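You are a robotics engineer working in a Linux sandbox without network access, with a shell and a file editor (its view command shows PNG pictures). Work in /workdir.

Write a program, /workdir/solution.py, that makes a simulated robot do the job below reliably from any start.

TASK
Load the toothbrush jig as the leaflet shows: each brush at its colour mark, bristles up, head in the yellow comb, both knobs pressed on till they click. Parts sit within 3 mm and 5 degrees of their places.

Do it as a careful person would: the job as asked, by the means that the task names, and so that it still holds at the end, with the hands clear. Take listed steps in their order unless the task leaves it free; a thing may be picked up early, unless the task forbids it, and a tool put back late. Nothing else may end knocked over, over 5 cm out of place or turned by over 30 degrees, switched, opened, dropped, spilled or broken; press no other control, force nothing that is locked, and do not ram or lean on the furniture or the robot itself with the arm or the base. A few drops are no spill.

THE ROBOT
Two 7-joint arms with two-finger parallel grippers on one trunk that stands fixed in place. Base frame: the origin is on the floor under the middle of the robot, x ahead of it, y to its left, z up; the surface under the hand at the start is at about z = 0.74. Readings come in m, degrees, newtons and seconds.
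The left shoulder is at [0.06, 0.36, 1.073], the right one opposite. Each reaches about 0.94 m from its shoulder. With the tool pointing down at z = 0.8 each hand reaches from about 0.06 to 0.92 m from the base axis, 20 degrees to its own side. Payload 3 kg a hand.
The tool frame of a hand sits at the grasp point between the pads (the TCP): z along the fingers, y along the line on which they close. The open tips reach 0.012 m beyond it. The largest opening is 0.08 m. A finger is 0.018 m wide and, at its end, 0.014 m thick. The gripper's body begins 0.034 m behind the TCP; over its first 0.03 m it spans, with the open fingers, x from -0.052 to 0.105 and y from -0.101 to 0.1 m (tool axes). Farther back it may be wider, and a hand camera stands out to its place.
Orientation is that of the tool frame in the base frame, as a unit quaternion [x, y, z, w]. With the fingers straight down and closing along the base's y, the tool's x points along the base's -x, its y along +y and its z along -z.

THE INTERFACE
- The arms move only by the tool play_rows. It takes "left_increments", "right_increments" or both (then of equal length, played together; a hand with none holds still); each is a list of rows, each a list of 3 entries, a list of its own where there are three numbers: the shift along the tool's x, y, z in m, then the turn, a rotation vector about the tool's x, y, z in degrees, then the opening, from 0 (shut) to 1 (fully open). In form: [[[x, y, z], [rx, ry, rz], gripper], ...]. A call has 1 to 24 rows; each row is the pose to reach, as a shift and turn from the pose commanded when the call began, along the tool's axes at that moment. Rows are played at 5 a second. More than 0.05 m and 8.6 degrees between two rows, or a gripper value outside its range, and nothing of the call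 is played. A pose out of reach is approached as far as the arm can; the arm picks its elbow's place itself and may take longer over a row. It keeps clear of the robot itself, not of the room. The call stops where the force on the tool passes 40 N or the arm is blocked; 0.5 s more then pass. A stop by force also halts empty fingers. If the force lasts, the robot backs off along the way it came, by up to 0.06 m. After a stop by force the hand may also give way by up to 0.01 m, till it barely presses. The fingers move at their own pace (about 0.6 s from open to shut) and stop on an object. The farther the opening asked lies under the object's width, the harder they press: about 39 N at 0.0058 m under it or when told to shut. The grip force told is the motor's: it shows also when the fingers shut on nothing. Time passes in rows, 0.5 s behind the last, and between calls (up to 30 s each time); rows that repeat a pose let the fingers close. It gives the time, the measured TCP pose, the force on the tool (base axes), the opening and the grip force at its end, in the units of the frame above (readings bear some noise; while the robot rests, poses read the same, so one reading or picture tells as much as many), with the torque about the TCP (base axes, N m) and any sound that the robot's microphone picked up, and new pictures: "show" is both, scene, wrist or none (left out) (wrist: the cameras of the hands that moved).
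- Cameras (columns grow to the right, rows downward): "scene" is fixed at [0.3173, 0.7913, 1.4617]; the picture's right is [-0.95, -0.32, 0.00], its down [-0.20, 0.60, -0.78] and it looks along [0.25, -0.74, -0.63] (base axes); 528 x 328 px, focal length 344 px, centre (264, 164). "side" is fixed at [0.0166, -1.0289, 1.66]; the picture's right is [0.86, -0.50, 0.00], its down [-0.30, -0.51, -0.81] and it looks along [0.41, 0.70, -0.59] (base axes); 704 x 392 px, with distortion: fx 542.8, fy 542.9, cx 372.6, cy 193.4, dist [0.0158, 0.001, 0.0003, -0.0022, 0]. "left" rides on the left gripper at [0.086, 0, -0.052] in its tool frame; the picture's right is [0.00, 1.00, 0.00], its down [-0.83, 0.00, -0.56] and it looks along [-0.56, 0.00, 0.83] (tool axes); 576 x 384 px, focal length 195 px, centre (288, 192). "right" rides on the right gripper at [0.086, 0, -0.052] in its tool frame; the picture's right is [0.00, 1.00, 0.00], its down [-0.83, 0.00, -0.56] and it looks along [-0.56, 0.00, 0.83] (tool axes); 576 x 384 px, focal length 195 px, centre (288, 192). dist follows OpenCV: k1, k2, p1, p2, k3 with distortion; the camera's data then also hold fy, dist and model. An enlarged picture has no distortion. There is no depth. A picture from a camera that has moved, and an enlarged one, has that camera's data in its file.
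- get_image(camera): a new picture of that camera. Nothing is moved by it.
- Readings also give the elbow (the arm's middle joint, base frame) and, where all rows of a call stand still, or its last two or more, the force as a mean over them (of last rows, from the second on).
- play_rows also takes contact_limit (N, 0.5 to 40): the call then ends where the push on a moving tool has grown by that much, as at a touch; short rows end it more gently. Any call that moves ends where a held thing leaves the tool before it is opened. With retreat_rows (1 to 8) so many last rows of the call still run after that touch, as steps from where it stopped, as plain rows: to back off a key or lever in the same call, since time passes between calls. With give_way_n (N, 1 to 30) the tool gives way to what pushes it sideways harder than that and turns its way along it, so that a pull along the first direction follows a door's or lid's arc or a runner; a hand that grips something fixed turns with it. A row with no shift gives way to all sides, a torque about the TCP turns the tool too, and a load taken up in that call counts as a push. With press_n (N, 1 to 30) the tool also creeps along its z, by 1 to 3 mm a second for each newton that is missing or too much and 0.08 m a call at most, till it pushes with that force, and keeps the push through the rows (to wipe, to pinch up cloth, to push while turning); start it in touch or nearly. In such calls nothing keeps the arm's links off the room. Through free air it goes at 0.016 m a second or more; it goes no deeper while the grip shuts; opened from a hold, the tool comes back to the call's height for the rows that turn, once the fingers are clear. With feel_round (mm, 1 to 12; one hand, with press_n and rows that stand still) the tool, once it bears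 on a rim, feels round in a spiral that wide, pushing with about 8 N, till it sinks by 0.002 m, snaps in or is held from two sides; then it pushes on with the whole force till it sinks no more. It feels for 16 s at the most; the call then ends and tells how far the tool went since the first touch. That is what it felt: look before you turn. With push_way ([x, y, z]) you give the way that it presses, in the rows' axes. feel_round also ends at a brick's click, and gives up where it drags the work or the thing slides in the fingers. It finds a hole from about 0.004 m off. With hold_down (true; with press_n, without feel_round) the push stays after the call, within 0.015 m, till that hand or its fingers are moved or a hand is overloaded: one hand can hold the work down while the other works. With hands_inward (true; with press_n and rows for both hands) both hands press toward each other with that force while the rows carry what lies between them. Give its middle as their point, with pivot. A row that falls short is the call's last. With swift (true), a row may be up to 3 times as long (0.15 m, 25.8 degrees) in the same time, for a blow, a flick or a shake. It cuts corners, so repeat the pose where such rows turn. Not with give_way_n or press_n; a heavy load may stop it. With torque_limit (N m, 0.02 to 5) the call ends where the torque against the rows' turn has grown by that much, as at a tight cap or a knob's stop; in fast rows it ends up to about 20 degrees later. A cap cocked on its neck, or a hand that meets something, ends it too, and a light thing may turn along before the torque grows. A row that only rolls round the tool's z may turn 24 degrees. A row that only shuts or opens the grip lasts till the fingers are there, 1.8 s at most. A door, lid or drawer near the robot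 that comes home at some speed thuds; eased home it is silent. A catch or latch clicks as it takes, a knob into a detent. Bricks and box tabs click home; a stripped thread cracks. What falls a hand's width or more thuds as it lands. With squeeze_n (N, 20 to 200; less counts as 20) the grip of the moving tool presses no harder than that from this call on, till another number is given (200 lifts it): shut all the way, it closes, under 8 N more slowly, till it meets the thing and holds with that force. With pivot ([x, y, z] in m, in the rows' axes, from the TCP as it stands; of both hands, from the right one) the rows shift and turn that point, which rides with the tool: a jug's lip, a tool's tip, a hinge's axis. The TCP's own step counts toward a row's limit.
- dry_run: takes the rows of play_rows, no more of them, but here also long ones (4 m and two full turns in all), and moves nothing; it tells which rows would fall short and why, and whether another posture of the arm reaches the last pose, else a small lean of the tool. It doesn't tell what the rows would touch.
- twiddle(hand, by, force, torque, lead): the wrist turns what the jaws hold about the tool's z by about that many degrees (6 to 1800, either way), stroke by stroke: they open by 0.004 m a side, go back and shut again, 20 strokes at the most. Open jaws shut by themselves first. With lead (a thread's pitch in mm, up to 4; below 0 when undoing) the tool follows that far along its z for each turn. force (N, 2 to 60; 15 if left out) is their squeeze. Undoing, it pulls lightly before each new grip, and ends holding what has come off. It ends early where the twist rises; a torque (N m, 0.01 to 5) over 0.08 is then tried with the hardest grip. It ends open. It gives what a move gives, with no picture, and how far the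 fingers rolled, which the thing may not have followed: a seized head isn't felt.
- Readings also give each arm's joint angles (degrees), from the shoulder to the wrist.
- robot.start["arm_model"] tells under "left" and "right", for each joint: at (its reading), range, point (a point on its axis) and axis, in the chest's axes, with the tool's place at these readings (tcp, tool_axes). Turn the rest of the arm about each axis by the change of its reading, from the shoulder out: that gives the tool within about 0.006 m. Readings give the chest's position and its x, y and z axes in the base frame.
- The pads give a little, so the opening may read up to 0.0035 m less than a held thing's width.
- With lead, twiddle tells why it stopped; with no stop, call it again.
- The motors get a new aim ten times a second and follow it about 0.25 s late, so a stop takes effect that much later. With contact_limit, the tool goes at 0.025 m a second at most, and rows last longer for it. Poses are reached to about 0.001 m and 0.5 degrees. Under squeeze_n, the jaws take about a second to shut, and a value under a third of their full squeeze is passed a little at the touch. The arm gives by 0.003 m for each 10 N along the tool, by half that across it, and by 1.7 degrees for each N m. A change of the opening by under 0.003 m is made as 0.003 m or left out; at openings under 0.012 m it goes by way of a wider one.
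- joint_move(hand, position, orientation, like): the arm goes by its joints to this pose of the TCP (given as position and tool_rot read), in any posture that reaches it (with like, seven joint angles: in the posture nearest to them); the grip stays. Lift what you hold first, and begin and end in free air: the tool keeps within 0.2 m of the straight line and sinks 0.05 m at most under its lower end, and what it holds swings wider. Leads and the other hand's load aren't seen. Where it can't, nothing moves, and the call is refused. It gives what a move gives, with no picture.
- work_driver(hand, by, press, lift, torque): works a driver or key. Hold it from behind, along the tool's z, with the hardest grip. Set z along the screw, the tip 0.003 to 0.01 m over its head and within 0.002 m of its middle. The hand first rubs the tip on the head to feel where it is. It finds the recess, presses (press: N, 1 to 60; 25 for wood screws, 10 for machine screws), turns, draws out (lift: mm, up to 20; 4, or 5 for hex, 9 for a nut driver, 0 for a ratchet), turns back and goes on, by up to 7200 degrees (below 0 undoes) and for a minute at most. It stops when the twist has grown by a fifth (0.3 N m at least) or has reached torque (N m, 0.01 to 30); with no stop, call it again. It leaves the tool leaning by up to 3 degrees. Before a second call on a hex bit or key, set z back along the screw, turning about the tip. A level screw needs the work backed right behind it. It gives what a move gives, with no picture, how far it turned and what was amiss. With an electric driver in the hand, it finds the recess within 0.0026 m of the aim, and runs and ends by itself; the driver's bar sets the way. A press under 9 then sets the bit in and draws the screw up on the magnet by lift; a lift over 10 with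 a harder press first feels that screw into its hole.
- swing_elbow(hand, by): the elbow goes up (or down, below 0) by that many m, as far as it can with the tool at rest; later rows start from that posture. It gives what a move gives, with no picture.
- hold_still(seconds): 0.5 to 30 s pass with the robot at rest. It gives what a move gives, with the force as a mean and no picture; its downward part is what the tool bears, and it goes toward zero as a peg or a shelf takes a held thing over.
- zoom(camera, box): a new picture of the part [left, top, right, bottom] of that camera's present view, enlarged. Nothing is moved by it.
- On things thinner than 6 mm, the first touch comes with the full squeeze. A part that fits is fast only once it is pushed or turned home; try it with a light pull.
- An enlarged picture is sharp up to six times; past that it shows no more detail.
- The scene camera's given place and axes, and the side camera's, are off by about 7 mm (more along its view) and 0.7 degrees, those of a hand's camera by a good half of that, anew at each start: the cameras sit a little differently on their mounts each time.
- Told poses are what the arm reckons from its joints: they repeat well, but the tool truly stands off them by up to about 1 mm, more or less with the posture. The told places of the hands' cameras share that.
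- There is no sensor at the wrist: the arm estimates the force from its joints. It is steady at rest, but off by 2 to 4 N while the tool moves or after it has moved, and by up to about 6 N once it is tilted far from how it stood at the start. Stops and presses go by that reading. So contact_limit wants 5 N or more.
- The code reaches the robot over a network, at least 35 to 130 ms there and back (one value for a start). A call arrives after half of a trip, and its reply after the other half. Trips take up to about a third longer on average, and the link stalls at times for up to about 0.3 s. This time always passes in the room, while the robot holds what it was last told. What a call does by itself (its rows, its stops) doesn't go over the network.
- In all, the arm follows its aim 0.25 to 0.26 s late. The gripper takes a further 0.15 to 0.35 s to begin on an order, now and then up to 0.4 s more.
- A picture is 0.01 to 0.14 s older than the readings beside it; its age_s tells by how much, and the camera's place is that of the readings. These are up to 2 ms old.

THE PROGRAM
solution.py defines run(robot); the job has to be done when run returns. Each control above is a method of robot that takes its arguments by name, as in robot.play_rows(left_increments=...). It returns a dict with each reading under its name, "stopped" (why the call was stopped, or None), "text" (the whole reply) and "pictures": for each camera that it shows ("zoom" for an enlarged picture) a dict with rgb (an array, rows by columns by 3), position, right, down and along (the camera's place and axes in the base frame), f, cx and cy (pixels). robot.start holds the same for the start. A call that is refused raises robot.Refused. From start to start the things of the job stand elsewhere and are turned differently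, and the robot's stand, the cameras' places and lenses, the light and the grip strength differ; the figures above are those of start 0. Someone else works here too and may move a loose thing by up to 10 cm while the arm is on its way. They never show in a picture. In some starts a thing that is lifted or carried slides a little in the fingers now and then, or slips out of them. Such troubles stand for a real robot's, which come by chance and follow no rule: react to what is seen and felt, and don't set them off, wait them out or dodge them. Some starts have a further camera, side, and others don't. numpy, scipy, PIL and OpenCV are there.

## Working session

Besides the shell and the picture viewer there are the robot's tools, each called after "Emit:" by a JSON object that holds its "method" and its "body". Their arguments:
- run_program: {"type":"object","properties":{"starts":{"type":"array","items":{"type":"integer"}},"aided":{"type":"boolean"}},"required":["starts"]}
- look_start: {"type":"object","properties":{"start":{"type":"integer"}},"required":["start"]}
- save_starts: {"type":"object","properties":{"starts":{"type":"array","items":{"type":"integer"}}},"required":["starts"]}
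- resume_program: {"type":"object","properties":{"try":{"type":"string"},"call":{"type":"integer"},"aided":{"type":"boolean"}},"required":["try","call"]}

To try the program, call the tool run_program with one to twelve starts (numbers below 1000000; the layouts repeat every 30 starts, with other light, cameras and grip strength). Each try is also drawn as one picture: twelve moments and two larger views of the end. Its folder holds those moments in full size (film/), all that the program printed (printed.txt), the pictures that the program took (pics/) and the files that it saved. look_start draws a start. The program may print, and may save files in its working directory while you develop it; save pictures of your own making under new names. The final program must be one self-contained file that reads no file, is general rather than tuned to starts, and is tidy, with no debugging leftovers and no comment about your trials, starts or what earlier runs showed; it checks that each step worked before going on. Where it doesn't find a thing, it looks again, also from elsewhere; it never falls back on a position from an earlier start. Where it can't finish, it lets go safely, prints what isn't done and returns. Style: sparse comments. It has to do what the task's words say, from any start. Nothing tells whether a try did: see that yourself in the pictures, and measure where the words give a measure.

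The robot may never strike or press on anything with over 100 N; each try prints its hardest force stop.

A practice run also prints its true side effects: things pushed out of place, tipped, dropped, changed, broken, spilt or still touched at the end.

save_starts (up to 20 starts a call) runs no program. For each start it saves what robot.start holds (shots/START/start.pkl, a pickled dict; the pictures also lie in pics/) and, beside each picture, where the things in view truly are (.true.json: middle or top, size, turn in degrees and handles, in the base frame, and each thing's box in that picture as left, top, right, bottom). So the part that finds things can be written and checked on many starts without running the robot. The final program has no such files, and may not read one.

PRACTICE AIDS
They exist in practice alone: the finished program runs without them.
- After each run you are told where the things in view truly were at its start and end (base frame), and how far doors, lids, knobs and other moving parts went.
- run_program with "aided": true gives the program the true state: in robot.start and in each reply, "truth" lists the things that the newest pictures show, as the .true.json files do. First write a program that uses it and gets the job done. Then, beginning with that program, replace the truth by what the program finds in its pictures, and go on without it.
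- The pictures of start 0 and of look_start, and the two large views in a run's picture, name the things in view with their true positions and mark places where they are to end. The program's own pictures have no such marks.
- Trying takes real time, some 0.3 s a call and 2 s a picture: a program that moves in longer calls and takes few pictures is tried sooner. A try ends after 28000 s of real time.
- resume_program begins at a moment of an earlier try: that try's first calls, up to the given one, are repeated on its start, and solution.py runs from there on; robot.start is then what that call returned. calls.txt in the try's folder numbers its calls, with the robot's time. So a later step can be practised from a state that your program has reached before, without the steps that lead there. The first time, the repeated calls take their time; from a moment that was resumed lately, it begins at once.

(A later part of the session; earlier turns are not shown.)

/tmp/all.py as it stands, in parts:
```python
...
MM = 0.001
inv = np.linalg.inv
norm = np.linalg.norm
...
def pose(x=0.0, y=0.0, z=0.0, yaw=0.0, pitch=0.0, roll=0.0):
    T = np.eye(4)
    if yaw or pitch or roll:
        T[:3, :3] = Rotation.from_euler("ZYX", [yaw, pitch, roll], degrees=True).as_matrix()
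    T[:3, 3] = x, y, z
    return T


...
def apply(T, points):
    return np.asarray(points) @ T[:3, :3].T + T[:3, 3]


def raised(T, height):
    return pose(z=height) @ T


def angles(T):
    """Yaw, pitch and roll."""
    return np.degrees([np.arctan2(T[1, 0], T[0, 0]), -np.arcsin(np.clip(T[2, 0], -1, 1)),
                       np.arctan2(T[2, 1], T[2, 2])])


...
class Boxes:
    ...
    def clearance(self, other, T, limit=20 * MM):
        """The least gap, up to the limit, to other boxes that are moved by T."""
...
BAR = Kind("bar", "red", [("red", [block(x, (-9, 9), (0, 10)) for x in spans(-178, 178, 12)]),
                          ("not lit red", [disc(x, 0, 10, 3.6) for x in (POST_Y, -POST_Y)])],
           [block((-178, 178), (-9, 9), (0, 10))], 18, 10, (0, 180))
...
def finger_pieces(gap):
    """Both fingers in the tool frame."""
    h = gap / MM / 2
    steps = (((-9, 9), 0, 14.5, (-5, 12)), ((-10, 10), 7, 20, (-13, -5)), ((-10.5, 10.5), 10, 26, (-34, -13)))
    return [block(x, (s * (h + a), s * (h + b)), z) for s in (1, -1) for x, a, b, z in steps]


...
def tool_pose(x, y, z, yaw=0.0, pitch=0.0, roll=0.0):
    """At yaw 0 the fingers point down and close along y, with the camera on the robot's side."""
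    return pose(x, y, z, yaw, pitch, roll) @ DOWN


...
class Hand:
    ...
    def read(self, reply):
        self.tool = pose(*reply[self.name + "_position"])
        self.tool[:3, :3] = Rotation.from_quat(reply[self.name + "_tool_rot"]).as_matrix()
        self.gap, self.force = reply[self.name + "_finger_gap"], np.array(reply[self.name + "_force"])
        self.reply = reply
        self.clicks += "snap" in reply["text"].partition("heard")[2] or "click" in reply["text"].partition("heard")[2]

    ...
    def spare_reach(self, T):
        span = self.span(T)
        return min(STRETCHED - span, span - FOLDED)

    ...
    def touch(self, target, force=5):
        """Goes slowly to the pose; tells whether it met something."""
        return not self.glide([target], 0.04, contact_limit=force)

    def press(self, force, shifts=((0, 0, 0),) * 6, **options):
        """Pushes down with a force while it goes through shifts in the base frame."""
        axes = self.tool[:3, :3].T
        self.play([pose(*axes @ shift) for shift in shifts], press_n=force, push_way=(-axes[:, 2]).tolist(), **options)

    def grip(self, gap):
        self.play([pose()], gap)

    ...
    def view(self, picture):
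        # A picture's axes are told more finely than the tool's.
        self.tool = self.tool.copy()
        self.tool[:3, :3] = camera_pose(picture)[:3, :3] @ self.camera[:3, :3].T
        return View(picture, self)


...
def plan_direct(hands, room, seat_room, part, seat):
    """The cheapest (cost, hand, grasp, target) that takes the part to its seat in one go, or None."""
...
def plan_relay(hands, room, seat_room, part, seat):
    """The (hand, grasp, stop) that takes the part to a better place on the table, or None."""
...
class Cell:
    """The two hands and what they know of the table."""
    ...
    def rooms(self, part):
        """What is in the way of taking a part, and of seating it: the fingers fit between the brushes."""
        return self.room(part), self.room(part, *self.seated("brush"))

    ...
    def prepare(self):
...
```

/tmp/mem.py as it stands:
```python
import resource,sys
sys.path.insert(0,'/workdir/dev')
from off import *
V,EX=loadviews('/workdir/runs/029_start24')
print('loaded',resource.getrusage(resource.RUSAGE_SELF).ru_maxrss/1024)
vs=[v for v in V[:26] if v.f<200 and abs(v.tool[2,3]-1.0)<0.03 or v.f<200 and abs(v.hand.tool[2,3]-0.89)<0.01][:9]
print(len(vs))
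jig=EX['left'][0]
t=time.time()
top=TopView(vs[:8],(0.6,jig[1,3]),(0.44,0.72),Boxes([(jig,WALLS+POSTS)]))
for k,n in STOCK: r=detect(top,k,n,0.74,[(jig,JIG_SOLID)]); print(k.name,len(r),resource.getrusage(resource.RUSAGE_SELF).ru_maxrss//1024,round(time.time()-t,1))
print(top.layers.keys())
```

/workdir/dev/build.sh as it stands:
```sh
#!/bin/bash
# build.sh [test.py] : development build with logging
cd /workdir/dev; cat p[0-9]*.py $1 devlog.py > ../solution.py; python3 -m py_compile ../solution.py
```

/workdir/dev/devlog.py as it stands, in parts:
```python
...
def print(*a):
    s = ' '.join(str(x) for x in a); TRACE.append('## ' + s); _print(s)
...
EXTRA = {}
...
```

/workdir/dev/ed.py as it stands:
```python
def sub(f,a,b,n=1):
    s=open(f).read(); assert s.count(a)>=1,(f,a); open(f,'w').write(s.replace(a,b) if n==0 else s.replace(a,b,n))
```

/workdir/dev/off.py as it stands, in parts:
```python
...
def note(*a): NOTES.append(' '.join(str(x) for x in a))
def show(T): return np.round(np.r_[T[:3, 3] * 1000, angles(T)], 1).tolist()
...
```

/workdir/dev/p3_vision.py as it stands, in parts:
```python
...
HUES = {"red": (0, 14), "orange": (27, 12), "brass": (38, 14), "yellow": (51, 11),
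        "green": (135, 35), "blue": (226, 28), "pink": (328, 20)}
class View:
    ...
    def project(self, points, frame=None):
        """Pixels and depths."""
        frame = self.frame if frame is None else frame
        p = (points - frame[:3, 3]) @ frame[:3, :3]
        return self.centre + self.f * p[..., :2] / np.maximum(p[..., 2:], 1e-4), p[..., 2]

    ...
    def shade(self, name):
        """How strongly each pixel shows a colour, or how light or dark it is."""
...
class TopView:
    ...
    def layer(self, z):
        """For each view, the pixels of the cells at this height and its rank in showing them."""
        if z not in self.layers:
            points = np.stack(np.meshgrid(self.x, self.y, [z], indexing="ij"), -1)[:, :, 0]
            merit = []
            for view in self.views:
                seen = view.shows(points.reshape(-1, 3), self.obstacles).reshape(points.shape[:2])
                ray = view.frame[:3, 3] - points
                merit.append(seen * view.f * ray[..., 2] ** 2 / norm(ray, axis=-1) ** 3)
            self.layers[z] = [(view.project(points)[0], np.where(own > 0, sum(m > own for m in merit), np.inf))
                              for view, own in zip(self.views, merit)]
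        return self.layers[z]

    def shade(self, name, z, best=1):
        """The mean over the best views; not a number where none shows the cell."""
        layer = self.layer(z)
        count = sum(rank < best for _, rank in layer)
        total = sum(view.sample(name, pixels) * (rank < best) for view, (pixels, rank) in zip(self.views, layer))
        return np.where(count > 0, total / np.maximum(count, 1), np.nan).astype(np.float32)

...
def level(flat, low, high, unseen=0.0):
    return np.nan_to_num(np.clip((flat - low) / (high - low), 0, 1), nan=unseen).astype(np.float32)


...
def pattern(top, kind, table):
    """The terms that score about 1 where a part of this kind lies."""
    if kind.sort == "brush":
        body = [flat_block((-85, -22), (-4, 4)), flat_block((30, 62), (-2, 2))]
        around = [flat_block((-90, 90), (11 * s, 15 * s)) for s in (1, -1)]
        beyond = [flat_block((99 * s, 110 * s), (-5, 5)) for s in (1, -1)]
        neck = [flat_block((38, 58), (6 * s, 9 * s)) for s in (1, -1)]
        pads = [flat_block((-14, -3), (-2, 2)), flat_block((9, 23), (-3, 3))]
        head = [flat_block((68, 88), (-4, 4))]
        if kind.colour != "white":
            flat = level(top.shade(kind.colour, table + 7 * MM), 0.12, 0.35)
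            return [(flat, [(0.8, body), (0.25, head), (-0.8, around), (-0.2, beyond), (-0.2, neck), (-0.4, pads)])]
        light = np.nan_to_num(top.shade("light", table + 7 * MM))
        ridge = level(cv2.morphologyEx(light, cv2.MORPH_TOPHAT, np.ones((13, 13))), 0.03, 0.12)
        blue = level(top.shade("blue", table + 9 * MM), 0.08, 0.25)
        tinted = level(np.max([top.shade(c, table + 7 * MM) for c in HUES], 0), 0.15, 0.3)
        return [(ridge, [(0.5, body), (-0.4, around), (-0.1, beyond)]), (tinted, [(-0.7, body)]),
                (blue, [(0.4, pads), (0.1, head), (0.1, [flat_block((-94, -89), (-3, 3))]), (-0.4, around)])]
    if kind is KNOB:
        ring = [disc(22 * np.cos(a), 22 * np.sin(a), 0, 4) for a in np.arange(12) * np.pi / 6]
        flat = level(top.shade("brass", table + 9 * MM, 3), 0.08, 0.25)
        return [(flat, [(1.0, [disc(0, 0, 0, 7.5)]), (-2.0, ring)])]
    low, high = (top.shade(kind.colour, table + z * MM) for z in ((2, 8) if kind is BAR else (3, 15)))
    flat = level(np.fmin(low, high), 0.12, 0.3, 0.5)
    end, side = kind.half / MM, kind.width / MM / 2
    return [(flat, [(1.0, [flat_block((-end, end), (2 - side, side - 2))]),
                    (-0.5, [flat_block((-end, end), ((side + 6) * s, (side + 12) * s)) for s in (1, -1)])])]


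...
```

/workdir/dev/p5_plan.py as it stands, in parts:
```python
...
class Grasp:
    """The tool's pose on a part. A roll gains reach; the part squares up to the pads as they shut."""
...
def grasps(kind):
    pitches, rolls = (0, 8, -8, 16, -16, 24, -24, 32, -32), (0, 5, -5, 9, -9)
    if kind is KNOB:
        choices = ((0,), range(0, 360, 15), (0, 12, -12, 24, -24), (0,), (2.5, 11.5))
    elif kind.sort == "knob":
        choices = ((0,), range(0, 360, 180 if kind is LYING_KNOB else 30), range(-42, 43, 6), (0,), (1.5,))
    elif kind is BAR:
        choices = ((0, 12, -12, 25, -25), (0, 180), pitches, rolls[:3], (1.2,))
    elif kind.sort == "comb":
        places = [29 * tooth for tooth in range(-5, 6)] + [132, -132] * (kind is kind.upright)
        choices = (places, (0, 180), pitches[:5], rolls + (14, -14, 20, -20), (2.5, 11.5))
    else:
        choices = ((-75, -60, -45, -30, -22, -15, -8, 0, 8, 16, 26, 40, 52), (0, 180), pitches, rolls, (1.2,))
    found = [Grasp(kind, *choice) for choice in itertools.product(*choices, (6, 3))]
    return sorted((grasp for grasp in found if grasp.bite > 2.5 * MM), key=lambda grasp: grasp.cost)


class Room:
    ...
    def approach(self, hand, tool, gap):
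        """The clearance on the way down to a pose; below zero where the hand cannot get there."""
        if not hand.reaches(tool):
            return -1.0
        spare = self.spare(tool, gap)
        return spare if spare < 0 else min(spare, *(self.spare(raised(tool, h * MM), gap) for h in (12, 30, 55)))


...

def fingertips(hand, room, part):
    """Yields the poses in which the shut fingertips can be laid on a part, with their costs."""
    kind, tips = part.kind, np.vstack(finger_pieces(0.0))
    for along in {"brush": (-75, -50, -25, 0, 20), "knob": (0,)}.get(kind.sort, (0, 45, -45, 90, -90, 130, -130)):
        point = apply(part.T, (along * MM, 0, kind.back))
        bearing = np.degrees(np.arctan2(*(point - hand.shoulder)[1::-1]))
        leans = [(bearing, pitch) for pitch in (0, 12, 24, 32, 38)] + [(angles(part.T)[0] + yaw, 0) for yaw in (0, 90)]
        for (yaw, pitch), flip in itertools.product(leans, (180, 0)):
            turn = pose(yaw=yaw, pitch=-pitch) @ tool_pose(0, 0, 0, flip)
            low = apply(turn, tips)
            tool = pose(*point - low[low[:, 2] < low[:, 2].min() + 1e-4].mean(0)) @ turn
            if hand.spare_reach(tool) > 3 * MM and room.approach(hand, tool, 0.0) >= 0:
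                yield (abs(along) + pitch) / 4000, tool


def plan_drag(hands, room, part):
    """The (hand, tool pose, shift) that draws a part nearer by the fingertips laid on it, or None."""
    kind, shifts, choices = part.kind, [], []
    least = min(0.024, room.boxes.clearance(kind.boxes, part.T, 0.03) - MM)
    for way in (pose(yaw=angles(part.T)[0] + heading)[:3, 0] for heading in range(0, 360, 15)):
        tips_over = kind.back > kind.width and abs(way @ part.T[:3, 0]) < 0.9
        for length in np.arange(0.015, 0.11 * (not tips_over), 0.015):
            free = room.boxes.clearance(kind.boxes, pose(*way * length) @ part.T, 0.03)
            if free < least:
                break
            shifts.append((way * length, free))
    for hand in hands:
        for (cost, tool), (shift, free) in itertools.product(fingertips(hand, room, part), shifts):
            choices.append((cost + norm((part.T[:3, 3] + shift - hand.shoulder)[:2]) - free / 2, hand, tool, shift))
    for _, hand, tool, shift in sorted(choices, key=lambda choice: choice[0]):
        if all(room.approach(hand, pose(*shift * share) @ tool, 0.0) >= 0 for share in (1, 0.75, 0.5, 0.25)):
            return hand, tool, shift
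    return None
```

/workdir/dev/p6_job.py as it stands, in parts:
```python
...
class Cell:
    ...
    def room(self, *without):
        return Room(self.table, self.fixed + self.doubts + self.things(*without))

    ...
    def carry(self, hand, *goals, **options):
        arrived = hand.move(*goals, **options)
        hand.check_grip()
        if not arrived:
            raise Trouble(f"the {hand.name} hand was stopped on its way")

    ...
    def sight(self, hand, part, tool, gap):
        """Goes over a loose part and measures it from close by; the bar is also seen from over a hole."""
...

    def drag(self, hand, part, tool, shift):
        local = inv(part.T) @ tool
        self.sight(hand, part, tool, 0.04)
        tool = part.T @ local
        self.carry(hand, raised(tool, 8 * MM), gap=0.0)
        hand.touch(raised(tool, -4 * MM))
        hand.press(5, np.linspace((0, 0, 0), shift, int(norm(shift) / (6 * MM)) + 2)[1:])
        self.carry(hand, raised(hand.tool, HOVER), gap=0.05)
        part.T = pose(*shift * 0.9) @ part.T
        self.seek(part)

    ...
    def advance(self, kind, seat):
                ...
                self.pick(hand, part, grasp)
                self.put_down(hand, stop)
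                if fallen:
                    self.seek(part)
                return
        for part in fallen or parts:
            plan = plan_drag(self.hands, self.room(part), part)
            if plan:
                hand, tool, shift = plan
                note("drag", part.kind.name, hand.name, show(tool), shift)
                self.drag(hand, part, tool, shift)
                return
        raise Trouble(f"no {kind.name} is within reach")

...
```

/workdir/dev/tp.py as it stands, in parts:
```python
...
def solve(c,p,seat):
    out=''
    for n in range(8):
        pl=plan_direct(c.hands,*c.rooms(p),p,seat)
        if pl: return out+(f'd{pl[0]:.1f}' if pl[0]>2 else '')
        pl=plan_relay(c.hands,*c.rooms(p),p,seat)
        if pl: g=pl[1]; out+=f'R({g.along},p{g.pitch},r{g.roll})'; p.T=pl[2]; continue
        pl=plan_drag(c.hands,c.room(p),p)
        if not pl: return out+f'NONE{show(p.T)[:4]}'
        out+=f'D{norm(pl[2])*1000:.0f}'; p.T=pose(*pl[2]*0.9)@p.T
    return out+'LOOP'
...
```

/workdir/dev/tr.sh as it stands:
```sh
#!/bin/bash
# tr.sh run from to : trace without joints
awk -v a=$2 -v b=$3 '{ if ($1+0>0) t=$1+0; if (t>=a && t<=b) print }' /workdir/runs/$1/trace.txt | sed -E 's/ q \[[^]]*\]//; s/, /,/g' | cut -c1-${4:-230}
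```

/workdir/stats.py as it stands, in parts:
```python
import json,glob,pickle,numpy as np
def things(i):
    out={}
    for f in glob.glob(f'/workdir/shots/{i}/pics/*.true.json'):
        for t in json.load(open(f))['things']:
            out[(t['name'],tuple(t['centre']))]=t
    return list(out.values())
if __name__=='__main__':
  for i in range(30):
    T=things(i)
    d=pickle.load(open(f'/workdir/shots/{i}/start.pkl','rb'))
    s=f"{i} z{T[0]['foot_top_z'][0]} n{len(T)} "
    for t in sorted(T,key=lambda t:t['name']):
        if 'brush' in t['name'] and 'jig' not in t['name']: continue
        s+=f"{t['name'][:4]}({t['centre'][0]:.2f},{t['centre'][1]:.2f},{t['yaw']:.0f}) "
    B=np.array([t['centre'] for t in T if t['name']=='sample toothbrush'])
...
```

```bash
cd /workdir/dev; cp -r p*.py v1/ 2>/dev/null; mkdir -p v2; cp p[0-9]*.py v2/; cat ed.py; python3 - <<'E'
from ed import sub
sub('p3_vision.py','''            self.layers[z] = [(view.project(points)[0], np.where(own > 0, sum(m > own for m in merit), np.inf))
''','''            self.layers[z] = [(view.project(points)[0].astype(np.float32),
                               np.where(own > 0, sum(m > own for m in merit), 99).astype(np.int8))
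''')
sub('p3_vision.py','level(top.shade(kind.colour, table + 7 * MM), 0.12, 0.35)','level(top.shade(kind.colour, z), 0.12, 0.35)')
sub('p3_vision.py','np.nan_to_num(top.shade("light", table + 7 * MM))','np.nan_to_num(top.shade("light", z))')
sub('p3_vision.py','level(top.shade("blue", table + 9 * MM), 0.08, 0.25)','level(top.shade("blue", z), 0.08, 0.25)')
sub('p3_vision.py','[top.shade(c, table + 7 * MM) for c in HUES]','[top.shade(c, z) for c in HUES]')
sub('p3_vision.py','top.shade("brass", table + 9 * MM, 3)','top.shade("brass", z, 3)')
sub('p3_vision.py','''(top.shade(kind.colour, table + z * MM) for z in ((2, 8) if kind is BAR else (3, 15)))''','''(top.shade(kind.colour, h) for h in (z - 5 * MM, z if kind is BAR else z + 7 * MM))''')
sub('p3_vision.py','''    """The terms that score about 1 where a part of this kind lies."""
''','''    """The terms that score about 1 where a part of this kind lies."""
    z = table + 8 * MM
''')
E
python3 /tmp/mem.py; (python3 tp.py $(seq 0 14) > /tmp/tp0.txt &  python3 tp.py $(seq 15 29) > /tmp/tp1.txt; wait); cat /tmp/tp0.txt /tmp/tp1.txt
```

```text
def sub(f,a,b,n=1):
    s=open(f).read(); assert s.count(a)>=1,(f,a); open(f,'w').write(s.replace(a,b) if n==0 else s.replace(a,b,n))
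loaded 229.0546875
9
blue comb 1 306 4.2
yellow comb 1 306 5.7
red bar 1 351 8.3
brass knob 2 351 8.6
green brush 2 351 9.8
pink brush 2 356 11.0
orange brush 2 365 12.2
white brush 4 374 14.9
dict_keys([0.743, 0.755, 0.748])
0 jy-0.05 n15 y:R(116,p0,r0) g:d2.5 r:D90D105  2s
1 jy0.15 n15 y:R(-145,p-16,r0) g:d4.2 r:D105  2s
2 jy0.05 n15 y:R(-116,p0,r-5) g:D105 r:D105D75  1s
3 jy0.15 n15 y:R(-87,p0,r0) g:R(-15,p-8,r5) r:D105D105  2s
4 jy0.15 n15 g:R(-8,p0,r5) r:D105D90  1s
5 jy-0.05 n15 y:R(-132,p0,r0) r:D105D105  2s
6 jy0.05 n15 y:R(-132,p0,r0) g:R(-8,p24,r0) r:D90D105  1s
7 jy-0.05 n15 y:D105R(116,p0,r0) r:D90D105  2s
8 jy0.05 n15 y:R(145,p0,r0) g:d2.2 r:D105D105  1s
9 jy0.05 n15 y:R(132,p0,r0) g:d3.5 r:D75D75  1s
10 jy-0.05 n15 y:R(132,p0,r-5) r:D105D90  1s
11 jy-0.05 n15 y:R(-145,p0,r0) r:D105  1s
12 jy0.05 n15 y:R(132,p0,r0) g:d2.2 r:D75  1s
13 jy0.05 n15 y:R(87,p16,r0) r:D105D90  1s
14 jy0.15 n15 g:R(-8,p8,r0) r:D75  1s
15 jy0.05 n15 y:R(87,p0,r0) g:R(-75,p-24,r0) r:D75D90  3s
16 jy-0.05 n15 y:R(-132,p0,r5) r:D90D105  1s
17 jy0.05 n15 y:R(116,p0,r5) r:D105D75  1s
18 jy-0.05 n15 y:R(-145,p-8,r14) r:D105D105  1s
19 jy-0.05 n15 y:R(-145,p-8,r0) r:D105D75  1s
20 jy-0.05 n15 y:R(-145,p0,r-5) r:D105D75  2s
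21 jy0.15 n15 g:d4.2 r:D90D75  1s
22 jy0.05 n15 y:R(116,p0,r9) g:D90 r:D105D90  2s
23 jy-0.05 n15 y:R(-87,p-16,r5) g:d2.3 r:D105  1s
24 jy0.05 n15 y:R(132,p0,r0) g:D90d3.0 r:D90D105  1s
25 jy0.05 n15 y:D90R(-87,p0,r0) g:R(0,p0,r0) r:D105d2.1  2s
26 jy0.05 n15 y:R(-132,p0,r0) r:D105D60  1s
27 jy-0.05 n15 y:R(-58,p-16,r0) r:D105D105  1s
28 jy0.15 n15 y:d3.0 g:R(40,p24,r0) r:D105D105  1s
29 jy0.05 n15 y:R(-116,p0,r0) g:R(0,p0,r0) r:D90D105  1s
```

```bash
cd /workdir/dev; for r in 028_start2 028_start9 029_start1 029_start18 029_start21; do echo == $r; grep -E '^##|examine|handover|tilt|drag|relay' ../runs/$r/trace.txt | cut -c1-150; done; grep -n 'stopped' ../runs/029_start18/trace.txt | grep -v 'changed by as much' | cut -c1-400; python3 - <<'E'
import stats,numpy as np
for i in range(30):
    far=[(round(t['centre'][0],3),round(t['centre'][1],3),round(t['yaw'])) for t in stats.things(i) if 'tooth' in t['name'] and np.hypot(t['centre'][0]-0.06,abs(t['centre'][1])-0.36)>0.82]
    if far: print(i,far)
E
```

```text
== 028_start2
#  relay yellow comb right -116 0 -5 0.0213 [420.0, 10.01, 739.94, 90.0, -0.0, 0.0]
#  relay pink brush right 52 24 5 0.0263 [780.0, -262.43, 739.94, -90.0, -0.0, 0.0]
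#  drag red bar left [873.01, 114.85, 764.56, -16.76, -24.0, -180.0] [-0.027, 0.1015, 0.0]
#  examine red bar [0.0, -0.0, 0.0] 0.9425 [843.46, 125.43, 739.59, 90.54, -0.0, 0.0]
#  drag red bar left [849.5, 123.63, 763.2, -16.64, -12.0, -180.0] [-0.0201, 0.0723, 0.0]
#  examine red bar [0.0, -0.0, -11.03] 0.8273 [823.88, 196.4, 739.45, 90.85, -0.02, -0.0]
#  relay red bar left 26 0 0 0.0316 [660.0, 290.06, 739.94, 180.0, -0.0, 0.0]
#  examine red bar [0.0, -0.0, 0.0] 0.8187 [657.14, 290.32, 739.59, 0.1, -0.0, 0.0]
## The jig is loaded.
== 028_start9
#  relay yellow comb right -132 0 0 0.026 [500.0, 49.97, 740.3, 90.0, -0.0, 0.0]
#  relay white brush left 52 24 0 0.025 [660.0, 326.31, 740.3, 150.0, -0.0, 0.0]
#  drag red bar left [881.11, 83.55, 765.25, -18.6, -32.0, -180.0] [-0.0199, 0.0878, 0.0]
#  examine red bar [0.0, -0.0, 0.0] 0.83 [862.8, 164.57, 740.16, 88.16, -0.0, 0.0]
#  drag red bar left [866.05, 163.78, 764.78, -13.67, -24.0, -180.0] [-0.0239, 0.1022, 0.0]
#  examine red bar [0.0, -0.0, 0.0] 0.6597 [839.67, 261.78, 740.16, 88.18, -0.0, 0.0]
## Looking again: the brass knob is not where it was.
#  examine brass knob [0.0, -0.0, 0.0] 0.9821 [500.35, -75.09, 740.44, 1.11, -0.0, 0.0]
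## The jig is loaded.
== 029_start1
#  relay yellow comb left 116 0 9 0.0222 [420.0, 150.2, 739.84, 90.0, -0.0, 0.0]
## Looking again: the orange brush is not where it was.
#  examine orange brush [0.0, -0.0, 0.0] 0.9948 [611.95, -160.32, 739.8, 102.39, -0.0, 0.0]
#  drag red bar right [878.16, -62.47, 764.83, 19.98, -38.0, -180.0] [-0.0529, -0.0907, 0.0]
#  examine red bar [0.0, -0.0, 0.0] 0.9042 [826.0, -152.48, 739.8, 89.74, -0.0, 0.0]
## The jig is loaded.
== 029_start18
#  relay yellow comb left 145 8 -14 0.0295 [500.0, -49.04, 739.53, 90.0, -0.0, 0.0]
## Looking again: the white brush slipped out of the fingers.
#  examine white brush [0.0, -0.0, 0.0] 0.8762 [635.56, 198.5, 744.14, 69.5, 3.73, 0.0]
#  relay white brush left -8 0 0 0.025 [620.0, 205.37, 739.53, 0.0, -0.0, 0.0]
#  examine white brush [0.0, -0.0, 0.0] 1.009 [619.84, 204.71, 739.84, -0.05, -0.0, 0.0]
#  drag red bar right [799.46, -122.78, 761.53, 179.56, -0.0, 180.0] [-0.0006, -0.075, 0.0]
#  examine red bar [0.0, -0.0, 0.0] 0.6845 [798.4, -138.5, 739.21, 89.83, -0.0, 0.0]
#  drag red bar right [804.35, -227.4, 762.82, 10.1, -12.0, -180.0] [-0.0003, -0.105, 0.0]
#  examine red bar [0.0, -0.0, 0.0] 0.6875 [804.15, -194.45, 740.13, 89.96, -0.2, 0.0]
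#  drag red bar right [804.15, -194.48, 762.13, 12.54, -0.0, 180.0] [-0.0001, -0.105, 0.0]
#  examine red bar [0.0, -0.0, 0.0] 0.7115 [805.26, -293.46, 740.16, 89.62, -0.19, 0.0]
## The jig is loaded.
== 029_start21
## Looking again: the white brush slipped out of the fingers.
#  examine white brush [0.0, -0.0, 90.0] 0.8437 [532.32, -44.72, 739.71, -85.78, -0.0, 0.0]
#  handover left [(-75, 0, 0), (16, 8, 0)] [525.0, 9.33, 909.02, 180.0, -0.0, -135.0]
#  examine white brush [0.0, -0.0, 0.0] 0.9301 [500.12, 94.73, 739.66, 90.27, -0.0, 0.0]
#  drag red bar left [885.13, 85.33, 764.63, -18.41, -32.0, -180.0] [-0.0231, 0.087, 0.0]
#  examine red bar [0.0, -0.0, 0.0] 0.9401 [866.44, 159.06, 739.66, 90.17, -0.0, 0.0]
#  drag red bar left [872.43, 248.2, 763.27, -7.83, -12.0, -180.0] [-0.0452, 0.0778, 0.0]
#  examine red bar [0.0, -0.0, 0.0] 0.8804 [831.82, 223.39, 739.66, 91.22, -0.0, 0.0]
## The jig is loaded.
141:201.2 r [375.2, -369.9, 752.4] [-36.8, 0.3, -0.1] gap 24.8 grip 0.4 F [0.5, 1.4, 3.0] M [-0.3, -0.04, -0.08] q [-3, 18, 4, 167, 10, -5, 27] v38 stops so far: 1, the hardest at 40 N | stopped in row 2 (right hand): the force on the tool passed its limit at 40 N (the readings are from after the stop); the commanded pose is now the measured one
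197:276.9 l [640.0, 154.0, 838.6] [-119.1, 0.1, 0.2] gap 0.0 grip 18.5 F [1.4, -0.8, -1.7] M [0.18, -0.11, -0.01] q [-8, 34, 28, 112, -24, 40, -84] v47 stops so far: 1, the hardest at 40 N | stopped in row 6 (left hand): the held thing left the tool; the commanded pose is now the measured one
0 [(0.89, 0.305, 14)]
2 [(0.915, -0.27, -114)]
8 [(0.938, -0.301, -17)]
9 [(0.941, 0.334, 151)]
13 [(0.884, 0.273, -24)]
14 [(0.866, 0.519, 142)]
15 [(0.924, -0.227, -42)]
18 [(0.892, 0.25, 36)]
19 [(0.886, 0.3, 47)]
22 [(0.904, -0.267, -86)]
23 [(0.888, 0.312, -134)]
24 [(0.945, 0.402, -130)]
26 [(0.883, 0.487, -31)]
28 [(0.936, -0.255, -145)]
```

```bash
cd /workdir/dev; ./tr.sh 029_start18 190 206 330; grep -n 'drag red' -A8 ../runs/029_start18/trace.txt | sed -E 's/ q \[[^]]*\]//; s/, /,/g' | cut -c1-170
```

```text
190.8 l [619.4,610.6,953.8] [-0.1,0.0,0.0] gap 44.8 grip 0.0 F [2.7,-1.3,0.3] M [0.19,0.28,-0.02] v37 
#  unwind left [8.9,22.4,-35.5,111.3,16.5,51.4,-35.1]
192.7 l [619.2,610.2,954.0] [-0.1,0.1,-0.1] gap 44.8 grip 0.0 F [1.4,-0.7,-1.9] M [0.13,-0.05,-0.03] v37 
196.0 r [376.3,-368.5,807.7] [-36.8,-0.1,-0.2] gap 44.8 grip 0.0 F [1.1,0.4,1.3] M [-0.05,0.12,-0.02] v37 
197.1 r [376.0,-370.1,807.8] [-36.8,-0.1,0.3] gap 44.8 grip 0.0 F [0.7,-0.5,-0.2] M [0.13,0.15,-0.12] v37 
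#  sight green brush 0.92 [382.5,-375.06,739.21,-36.6,-0.0,0.0] [0.6,0.37,0.0,-0.01,-0.0,0.0]
199.3 r [376.5,-370.8,774.9] [-36.4,0.2,0.3] gap 24.8 grip 0.1 F [2.1,0.5,0.0] M [-0.11,0.33,-0.02] v38 
201.2 r [375.2,-369.9,752.4] [-36.8,0.3,-0.1] gap 24.8 grip 0.4 F [0.5,1.4,3.0] M [-0.3,-0.04,-0.08] v38 stops so far: 1,the hardest at 40 N | stopped in row 2 (right hand): the force on the tool passed its limit at 40 N (the readings are from after the stop); the commanded pose is now the measured one
202.3 r [376.0,-369.8,752.5] [-36.8,0.3,-0.1] gap 11.3 grip 23.7 F [0.8,1.1,1.1] M [-0.18,0.07,-0.1] v38 stops so far: 1,the hardest at 40 N
203.8 r [375.9,-369.3,792.4] [-36.8,0.3,-0.1] gap 11.3 grip 24.6 F [0.8,1.4,-0.3] M [-0.15,0.0,0.08] v38 stops so far: 1,the hardest at 40 N
378:#  drag red bar right [799.46,-122.78,761.53,179.56,-0.0,180.0] [-0.0006,-0.075,0.0]
379-569.2 r [797.8,-253.6,817.5] [-0.3,-0.1,-0.1] gap 39.8 grip 0.1 F [0.9,0.7,0.4] M [0.0,0.28,0.03] v86 stops so far: 1,the hardest at 40 N
380-571.5 r [800.7,-122.5,816.1] [-0.9,-0.1,-0.1] gap 39.8 grip 0.1 F [0.2,1.9,-0.3] M [-0.31,0.08,-0.07] v87 stops so far: 1,the hardest at 40 N
381-#  sight red bar 0.6 [799.54,-77.68,739.21,89.49,-0.0,0.0] [0.09,0.27,0.0,-0.07,-0.0,0.0]
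382-573.4 r [798.8,-122.9,768.8] [-0.3,-0.1,0.2] gap 0.0 grip 18.6 F [-0.6,-0.1,0.0] M [-0.08,0.04,-0.1] v88 stops so far: 1,the hardest at 40 N
383-574.8 r [799.7,-122.8,762.2] [-0.3,-0.1,0.1] gap 0.0 grip 18.8 F [-0.7,0.5,0.3] M [0.01,0.03,0.07] v88 stops so far: 1,the hardest at 40 N | stopped in row 2 (right h
384-578.1 r [799.4,-196.4,762.0] [-0.3,0.0,0.0] gap 0.0 grip 18.8 F [1.1,2.6,5.6] M [-0.03,-0.09,-0.01] v88 stops so far: 1,the hardest at 40 N
385-579.4 r [798.9,-197.9,814.3] [-0.3,0.0,0.1] gap 49.7 grip 0.2 F [-1.0,0.7,0.6] M [0.05,-0.03,-0.07] v88 stops so far: 1,the hardest at 40 N
386-580.5 r [799.7,-196.2,817.2] [-0.3,0.0,0.1] gap 49.7 grip 0.0 F [0.0,0.8,0.4] M [-0.1,0.22,-0.02] v88 stops so far: 1,the hardest at 40 N
--
395:#  drag red bar right [804.35,-227.4,762.82,10.1,-12.0,-180.0] [-0.0003,-0.105,0.0]
396-598.0 r [804.0,-118.1,818.1] [190.3,2.3,-11.7] gap 39.8 grip 0.1 F [1.5,0.3,2.1] M [-0.07,0.27,-0.16] v92 stops so far: 1,the hardest at 40 N
397-600.1 r [804.1,-227.2,817.7] [190.0,2.1,-11.8] gap 39.8 grip 0.1 F [-0.5,0.8,1.0] M [-0.16,-0.02,0.24] v93 stops so far: 1,the hardest at 40 N
398-#  sight red bar 0.93 [798.98,-138.66,739.21,89.71,-0.0,0.0] [-0.15,-0.57,0.0,-0.12,-0.0,0.0]
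399-601.8 r [805.0,-227.5,771.2] [190.0,2.1,-11.8] gap 0.0 grip 18.5 F [-1.4,0.8,0.1] M [0.1,-0.01,-0.09] v94 stops so far: 1,the hardest at 40 N
400-603.2 r [805.2,-227.9,763.9] [190.0,2.1,-11.7] gap 0.0 grip 19.0 F [0.0,0.4,1.9] M [0.11,0.27,-0.08] v94 stops so far: 1,the hardest at 40 N | stopped in row 2 (right
401-607.5 r [804.9,-333.4,764.0] [190.0,2.1,-11.8] gap 0.0 grip 18.6 F [0.3,0.0,5.7] M [-0.01,0.08,0.09] v94 stops so far: 1,the hardest at 40 N
402-608.8 r [805.2,-332.9,816.7] [189.9,2.1,-11.8] gap 49.9 grip 0.0 F [-0.5,0.2,0.4] M [-0.05,0.09,-0.13] v94 stops so far: 1,the hardest at 40 N
403-610.0 r [804.6,-333.2,819.4] [189.9,2.1,-11.8] gap 49.9 grip 0.0 F [0.3,0.0,-0.2] M [-0.05,0.13,-0.03] v94 stops so far: 1,the hardest at 40 N
--
414:#  drag red bar right [804.15,-194.48,762.13,12.54,-0.0,180.0] [-0.0001,-0.105,0.0]
415-639.4 r [803.9,-84.6,817.6] [192.4,0.2,0.3] gap 40.0 grip 0.0 F [0.1,-0.4,0.5] M [0.02,0.04,-0.06] v99 stops so far: 1,the hardest at 40 N
416-641.5 r [803.5,-194.0,817.4] [192.6,-0.2,-0.1] gap 40.0 grip 0.1 F [0.7,-0.2,0.4] M [-0.01,0.25,0.09] v100 stops so far: 1,the hardest at 40 N
417-#  sight red bar 0.83 [804.25,-195.4,739.21,89.76,-0.2,0.0] [-0.95,-0.1,-0.0,-0.2,-0.0,0.0]
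418-643.2 r [804.6,-195.2,769.0] [192.2,0.3,-0.2] gap 0.0 grip 19.1 F [-0.4,2.0,1.0] M [-0.15,0.04,-0.07] v101 stops so far: 1,the hardest at 40 N
419-644.7 r [805.6,-195.2,762.1] [192.2,0.2,0.4] gap 0.0 grip 18.6 F [0.6,0.0,0.8] M [-0.01,0.13,0.02] v101 stops so far: 1,the hardest at 40 N | stopped in row 2 (right 
420-649.0 r [806.3,-299.0,762.2] [192.2,0.2,0.1] gap 0.0 grip 17.9 F [0.0,2.6,5.6] M [0.04,0.07,-0.01] v101 stops so far: 1,the hardest at 40 N
421-650.3 r [805.7,-300.7,814.5] [192.2,0.1,-0.1] gap 49.7 grip 0.0 F [-0.9,0.6,0.3] M [-0.11,0.07,-0.07] v101 stops so far: 1,the hardest at 40 N
422-651.4 r [806.0,-298.7,817.1] [192.2,0.4,0.6] gap 49.7 grip 0.1 F [0.8,0.5,-1.1] M [0.04,0.18,0.0] v101 stops so far: 1,the hardest at 40 N
```

```bash
cd /workdir/dev; cat t_turn.py; python3 - <<'E'
import stats,numpy as np
for i in (22,24,2):
    print(i,[(t['name'][:4],round(t['centre'][0],3),round(t['centre'][1],3),round(t['yaw'])) for t in stats.things(i) if t['centre'][0]>0.7])
E
```

```text
def run(robot):
    c = Cell(robot); c.prepare(); EXTRA.update({h.name: (h.jig, h.mount) for h in c.hands})
    def tell(part):
        hand = c.nearer_hand(part.T)
        tr = robot.get_image(camera=hand.name).get('truth')
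        tr = tr[hand.name] if isinstance(tr, dict) and hand.name in tr else tr
        tr = tr['things'] if isinstance(tr, dict) else tr
        t = min(tr, key=lambda t: norm(np.array(t['centre'][:2]) - part.T[:2, 3]))
        print(part.kind.name, part.kind.upright.stances.index(part.kind), show(part.T), 'truth', t['centre'], t['yaw'], t['tilt'])
    seat = c.jig @ pose(0, 0, 0.016)
    for kind, seq in ((KNOB, (1, 1, 0, 0)), (COMBS['blue'], (1, 0)), (BRUSHES['green'], (1, 3, 0, 0)), (BRUSHES['white'], (2, 0))):
        part = min(c.loose(kind), key=lambda p: p.T[0, 3])
        try:
            for k in seq:
                if not k and not part.kind.righted: continue
                if not c.right(part, seat, kind.stances[k] if k else None): print('no plan'); break
                part = c.parts[-1]; tell(part)
        except Trouble as t:
            print(t); c.clear(seat); c.survey()
22 [('neck', 0.822, 0.004, -84), ('samp', 0.858, 0.386, 32), ('samp', 0.784, -0.285, -97), ('samp', 0.904, -0.267, -86), ('samp', 0.723, -0.323, -84), ('samp', 0.737, 0.334, -93), ('keep', 0.88, 0.081, -87)]
24 [('neck', 0.81, 0.02, -92), ('samp', 0.945, 0.402, -130), ('samp', 0.725, -0.313, 87), ('samp', 0.815, -0.265, 113), ('samp', 0.826, 0.356, -80), ('keep', 0.877, 0.05, -90)]
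2 [('neck', 0.817, -0.002, 96), ('samp', 0.825, 0.378, 78), ('samp', 0.769, -0.289, -116), ('samp', 0.915, -0.27, -114), ('samp', 0.749, 0.42, -103), ('keep', 0.869, 0.026, -90)]
```

```bash
cd /workdir/dev; python3 - <<'E'
from ed import sub
s=open('p5_plan.py').read()
i=s.index('def fingertips(')
s=s[:i]+'''def fingertips(hand, room, part):
    """Yields the (cost, pose, opening) for laying the shut fingertips on a part."""
    kind, tips = part.kind, np.vstack(finger_pieces(0.0))
    for along in {"brush": (-75, -50, -25, 0, 20), "knob": (0,)}.get(kind.sort, (0, 45, -45, 90, -90, 130, -130)):
        point = apply(part.T, (along * MM, 0, kind.back))
        bearing = np.degrees(np.arctan2(*(point - hand.shoulder)[1::-1]))
        leans = [(bearing, pitch) for pitch in (0, 12, 24, 32, 38)] + [(angles(part.T)[0] + yaw, 0) for yaw in (0, 90)]
        for (yaw, pitch), flip in itertools.product(leans, (180, 0)):
            turn = pose(yaw=yaw, pitch=-pitch) @ tool_pose(0, 0, 0, flip)
            low = apply(turn, tips)
            tool = pose(*point - low[low[:, 2] < low[:, 2].min() + 1e-4].mean(0)) @ turn
            if hand.spare_reach(tool) > 3 * MM and room.approach(hand, tool, 0.0) >= 0:
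                yield (abs(along) + pitch) / 4000, tool, 0.0


def pinches(hand, room, part):
    """Yields the (cost, pose, opening) for nipping a far brush at a slant, good enough to tow it."""
    for skew, pitch, yaw in itertools.product(range(-45, 46, 15), (24, -24, 32, -32, 38, -38), (0, 180)):
        grasp = Grasp(part.kind, 0, yaw, pitch, 0, 1.6, 6 + abs(skew) / 3.5)
        for along in (-80, -55, -30, -8, 16, 40, 55) * (part.kind.sort == "brush"):
            tool = part.T @ pose(along * MM, yaw=skew) @ grasp.approach
            if hand.spare_reach(tool) > 2 * MM and room.approach(hand, tool, grasp.gap) >= 0:
                yield (abs(along) / 2 + abs(pitch) + 3 * abs(skew)) / 4000 - 0.04, tool, grasp.gap


def plan_drag(hands, room, part):
    """The (hand, tool pose, opening, shift) that draws a part nearer along the table, or None."""
    kind, shifts, choices = part.kind, [], []
    least = min(0.024, room.boxes.clearance(kind.boxes, part.T, 0.03) - MM)
    for heading in range(0, 360, 15):
        way = pose(yaw=angles(part.T)[0] + heading)[:3, 0]
        rolls = (kind.back > kind.width or kind.sort == "brush") and abs(way @ part.T[:3, 0]) < 0.95
        for length in np.arange(0.015, 0.11, 0.015):
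            free = room.boxes.clearance(kind.boxes, pose(*way * length) @ part.T, 0.03)
            if free < least:
                break
            shifts.append((way * length, free, rolls))
    for hand in hands:
        holds = itertools.chain(fingertips(hand, room, part), pinches(hand, room, part))
        for (cost, tool, gap), (shift, free, rolls) in itertools.product(holds, shifts):
            if gap or not rolls:
                left = norm((part.T[:3, 3] + shift - hand.shoulder)[:2])
                choices.append((cost + left - free / 2, hand, tool, gap, shift))
    for _, hand, tool, gap, shift in sorted(choices, key=lambda choice: choice[0]):
        if all(room.approach(hand, pose(*shift * share) @ tool, gap / 2) >= 0 for share in (1, 0.75, 0.5, 0.25)):
            return hand, tool, gap, shift
    return None
'''
s=s.replace("(0, 180), pitches, rolls, (1.2,))","(0, 180), pitches, rolls, (1.6,))").replace("pitches, rolls[:3], (1.2,))","pitches, rolls[:3], (1.6,))")
open('p5_plan.py','w').write(s)
sub('p6_job.py','''    def drag(self, hand, part, tool, shift):
        local = inv(part.T) @ tool
        self.sight(hand, part, tool, 0.04)
        tool = part.T @ local
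        self.carry(hand, raised(tool, 8 * MM), gap=0.0)
        hand.touch(raised(tool, -4 * MM))
        hand.press(5, np.linspace((0, 0, 0), shift, int(norm(shift) / (6 * MM)) + 2)[1:])
''','''    def drag(self, hand, part, tool, gap, shift):
        """Draws a part along the table, between the fingers or under their tips."""
        local = inv(part.T) @ tool
        self.sight(hand, part, tool, max(gap, 0.04))
        tool = part.T @ local
        self.carry(hand, raised(tool, 20 * MM if gap else 8 * MM), gap=gap)
        hand.touch(tool if gap else raised(tool, -4 * MM))
        if gap:
            hand.grip(0.0)
            self.carry(hand, raised(hand.tool, MM), pose(*shift) @ raised(hand.tool, MM), stride=0.012)
            hand.grip(gap * 0.75)
        else:
            hand.press(5, [(0, 0, 0)] * 4 + list(np.linspace((0, 0, 0), shift, int(norm(shift) / (6 * MM)) + 2)[1:]))
''')
sub('p6_job.py','''                hand, tool, shift = plan
                note("drag", part.kind.name, hand.name, show(tool), shift)
                self.drag(hand, part, tool, shift)
''','''                hand, tool, gap, shift = plan
                note("drag", part.kind.name, hand.name, show(tool), gap, shift)
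                self.drag(hand, part, tool, gap, shift)
''')
sub('tp.py',"""out+=f'D{norm(pl[2])*1000:.0f}'; p.T=pose(*pl[2]*0.9)@p.T""","""out+=f'D{norm(pl[3])*1000:.0f}'+(f'[{show(inv(p.T)@pl[1])}]' if pl[2] else ''); p.T=pose(*pl[3]*0.9)@p.T""")
E
python3 tp.py 2 22 24 7 25 1 21
```

```text
2 jy0.05 n15 y:R(-116,p0,r-5) g:D105[[57.8, -0.7, 16.2, -15.0, 24.0, 180.0]] r:D105D75  3s
22 jy0.05 n15 y:R(116,p0,r9) g:D90[[13.0, -3.0, 16.6, 45.0, -38.0, -180.0]] r:D105D90  2s
24 jy0.05 n15 y:R(132,p0,r0) g:D90[[19.7, -2.2, 16.6, 150.0, -38.0, 180.0]]d3.0 r:D90D105  2s
7 jy-0.05 n15 y:D105R(116,p0,r0) r:D90D105  2s
25 jy0.05 n15 y:D90R(-87,p0,r0) g:R(0,p0,r0) r:D105d2.1  2s
1 jy0.15 n15 y:R(-145,p-16,r0) g:d3.7 r:D105  2s
21 jy0.15 n15 g:d3.6 r:D90D75  2s
```

```bash
cd /workdir/dev; cat > t_tow.py <<'E'


def run(robot):
    c = Cell(robot); c.prepare(); EXTRA.update({h.name: (h.jig, h.mount) for h in c.hands})
    seat = c.jig @ pose(0, 0, 0.016)
    far = lambda: max((p for p in c.parts if p.kind.sort == 'brush'), key=lambda p: min(norm((p.T[:3, 3] - h.shoulder)[:2]) for h in c.hands))
    part = far()
    for n in range(3):
        print('brush', part.kind.upright.stances.index(part.kind) if part.kind in part.kind.upright.stances else 'lean', show(part.T))
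        if n and (plan_direct(c.hands, *c.rooms(part), part, seat) or plan_relay(c.hands, *c.rooms(part), part, seat)): print('reachable'); break
        plan = plan_drag(c.hands, c.room(part), part)
        print(show(inv(part.T) @ plan[1]), plan[2:])
        c.drag(plan[0], part, *plan[1:])
        part = c.parts[-1]
E
./build.sh t_tow.py
```

```text
(no output)
```

Emit:
{"method": "run_program", "body": {"starts": [22,24,2], "aided": true}}

```text
start 22: the program ran to its end; ended at 112 s after 63 calls; force stops 0; side effects: none; picture: runs/031_start22/film.png
truly, at the start (base frame, m): handle comb middle [0.487, -0.026, 0.753], turned -100.0 degrees; neck comb middle [0.822, 0.004, 0.753], turned -84.0 degrees; sample toothbrush middle [0.48, 0.296, 0.749], turned 94.0 degrees; sample toothbrush middle [0.473, -0.241, 0.749], turned -19.0 degrees; sample toothbrush middle [0.67, 0.38, 0.749], turned 78.0 degrees; sample toothbrush middle [0.616, -0.289, 0.749], turned 86.0 degrees; sample toothbrush middle [0.858, 0.386, 0.749], turned 32.0 degrees; sample toothbrush middle [0.784, -0.285, 0.749], turned -97.0 degrees; sample toothbrush middle [0.574, 0.342, 0.749], turned 93.0 degrees; sample toothbrush middle [0.904, -0.267, 0.749], turned -86.0 degrees; sample toothbrush middle [0.723, -0.323, 0.749], turned -84.0 degrees; sample toothbrush middle [0.737, 0.334, 0.749], turned -93.0 degrees; keeper bar middle [0.88, 0.081, 0.745], turned -87.0 degrees; push knob middle [0.528, 0.36, 0.749], turned -64.0 degrees; push knob middle [0.553, -0.092, 0.749], turned -163.0 degrees
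truly, at the end (base frame, m): handle comb middle [0.487, -0.026, 0.753], turned -100.0 degrees; neck comb middle [0.822, 0.004, 0.753], turned -84.0 degrees; sample toothbrush middle [0.48, 0.296, 0.749], turned 94.0 degrees; sample toothbrush middle [0.473, -0.241, 0.749], turned -19.0 degrees; sample toothbrush middle [0.67, 0.38, 0.749], turned 78.0 degrees; sample toothbrush middle [0.616, -0.289, 0.749], turned 86.0 degrees; sample toothbrush middle [0.858, 0.386, 0.749], turned 32.0 degrees; sample toothbrush middle [0.753, -0.307, 0.749], turned -66.0 degrees; sample toothbrush middle [0.574, 0.342, 0.749], turned 93.0 degrees; sample toothbrush middle [0.828, -0.356, 0.749], turned -41.0 degrees; sample toothbrush middle [0.723, -0.323, 0.749], turned -81.0 degrees; sample toothbrush middle [0.737, 0.334, 0.749], turned -93.0 degrees; keeper bar middle [0.88, 0.081, 0.745], turned -87.0 degrees; push knob middle [0.528, 0.36, 0.749], turned -64.0 degrees; push knob middle [0.553, -0.092, 0.749], turned -163.0 degrees
brush 0 [901.71, -267.94, 740.26, -85.63, -0.0, 0.0]
[13.38, -2.62, 16.55, 45.0, -32.0, -180.0] (0.0507, array([-0.06837411, -0.07968677,  0.        ]))
brush 0 [827.91, -356.38, 740.17, -40.87, -0.0, 0.0]
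reachable
real 102 cpu 26

start 24: the program ran to its end; ended at 131 s after 70 calls; force stops 0; side effects: none; picture: runs/031_start24/film.png
truly, at the start (base frame, m): handle comb middle [0.533, 0.061, 0.753], turned -92.0 degrees; neck comb middle [0.81, 0.02, 0.753], turned -92.0 degrees; sample toothbrush middle [0.346, 0.395, 0.749], turned -82.0 degrees; sample toothbrush middle [0.524, -0.275, 0.749], turned 88.0 degrees; sample toothbrush middle [0.682, 0.427, 0.749], turned 85.0 degrees; sample toothbrush middle [0.597, -0.321, 0.749], turned 92.0 degrees; sample toothbrush middle [0.945, 0.402, 0.749], turned -130.0 degrees; sample toothbrush middle [0.725, -0.313, 0.749], turned 87.0 degrees; sample toothbrush middle [0.599, 0.321, 0.749], turned 66.0 degrees; sample toothbrush middle [0.815, -0.265, 0.749], turned 113.0 degrees; sample toothbrush middle [0.656, -0.288, 0.749], turned -86.0 degrees; sample toothbrush middle [0.826, 0.356, 0.749], turned -80.0 degrees; keeper bar middle [0.877, 0.05, 0.745], turned -90.0 degrees; push knob middle [0.489, 0.228, 0.749], turned 115.0 degrees; push knob middle [0.397, -0.038, 0.749], turned 112.0 degrees
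truly, at the end (base frame, m): handle comb middle [0.533, 0.061, 0.753], turned -92.0 degrees; neck comb middle [0.81, 0.02, 0.753], turned -92.0 degrees; sample toothbrush middle [0.346, 0.395, 0.749], turned -82.0 degrees; sample toothbrush middle [0.524, -0.275, 0.749], turned 88.0 degrees; sample toothbrush middle [0.682, 0.427, 0.749], turned 85.0 degrees; sample toothbrush middle [0.597, -0.321, 0.749], turned 92.0 degrees; sample toothbrush middle [0.916, 0.488, 0.749], turned -177.0 degrees; sample toothbrush middle [0.725, -0.313, 0.749], turned 87.0 degrees; sample toothbrush middle [0.599, 0.321, 0.749], turned 66.0 degrees; sample toothbrush middle [0.815, -0.265, 0.749], turned 113.0 degrees; sample toothbrush middle [0.656, -0.288, 0.749], turned -86.0 degrees; sample toothbrush middle [0.826, 0.356, 0.749], turned -80.0 degrees; keeper bar middle [0.877, 0.05, 0.745], turned -90.0 degrees; push knob middle [0.489, 0.228, 0.749], turned 115.0 degrees; push knob middle [0.397, -0.038, 0.749], turned 112.0 degrees; toothbrush jig leaflet middle [1.003, 0.08, 0.873], turned -89.0 degrees
brush 0 [944.31, 402.33, 740.11, -129.55, -0.0, 0.0]
[19.05, -3.05, 16.6, 135.0, -38.0, 180.0] (0.0507, array([-0.03667858,  0.09838537,  0.        ]))
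brush 0 [914.91, 488.91, 739.81, -176.76, -0.0, 0.0]
reachable
real 110 cpu 27

start 2: the program ran to its end; ended at 109 s after 61 calls; force stops 0; side effects: none; picture: runs/031_start2/film.png
truly, at the start (base frame, m): handle comb middle [0.439, -0.021, 0.753], turned 76.0 degrees; neck comb middle [0.817, -0.002, 0.753], turned 96.0 degrees; sample toothbrush middle [0.43, 0.319, 0.749], turned -65.0 degrees; sample toothbrush middle [0.47, -0.334, 0.749], turned 85.0 degrees; sample toothbrush middle [0.659, 0.385, 0.749], turned 94.0 degrees; sample toothbrush middle [0.579, -0.234, 0.749], turned 83.0 degrees; sample toothbrush middle [0.825, 0.378, 0.749], turned 78.0 degrees; sample toothbrush middle [0.769, -0.289, 0.749], turned -116.0 degrees; sample toothbrush middle [0.557, 0.419, 0.749], turned 65.0 degrees; sample toothbrush middle [0.915, -0.27, 0.749], turned -114.0 degrees; sample toothbrush middle [0.674, -0.252, 0.749], turned -77.0 degrees; sample toothbrush middle [0.749, 0.42, 0.749], turned -103.0 degrees; keeper bar middle [0.869, 0.026, 0.745], turned -90.0 degrees; push knob middle [0.49, 0.165, 0.749], turned -42.0 degrees; push knob middle [0.532, -0.154, 0.749], turned 138.0 degrees
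truly, at the end (base frame, m): handle comb middle [0.439, -0.021, 0.753], turned 76.0 degrees; neck comb middle [0.817, -0.002, 0.753], turned 96.0 degrees; sample toothbrush middle [0.43, 0.319, 0.749], turned -65.0 degrees; sample toothbrush middle [0.47, -0.334, 0.749], turned 85.0 degrees; sample toothbrush middle [0.659, 0.385, 0.749], turned 94.0 degrees; sample toothbrush middle [0.579, -0.234, 0.749], turned 83.0 degrees; sample toothbrush middle [0.825, 0.378, 0.749], turned 78.0 degrees; sample toothbrush middle [0.769, -0.289, 0.749], turned -116.0 degrees; sample toothbrush middle [0.557, 0.419, 0.749], turned 65.0 degrees; sample toothbrush middle [0.822, -0.309, 0.749], turned -119.0 degrees; sample toothbrush middle [0.674, -0.252, 0.749], turned -77.0 degrees; sample toothbrush middle [0.749, 0.42, 0.749], turned -103.0 degrees; keeper bar middle [0.869, 0.026, 0.745], turned -90.0 degrees; push knob middle [0.49, 0.165, 0.749], turned -42.0 degrees; push knob middle [0.532, -0.154, 0.749], turned 138.0 degrees; toothbrush jig leaflet middle [1.022, 0.062, 0.873], turned -91.0 degrees
brush 0 [914.1, -270.29, 740.08, -113.78, -0.0, 0.0]
[57.75, -0.74, 16.22, -15.0, 24.0, 180.0] (0.0336, array([-0.09787758, -0.03801288,  0.        ]))
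brush 0 [821.64, -309.34, 740.52, -118.87, -0.0, 0.0]
reachable
real 93 cpu 25
```

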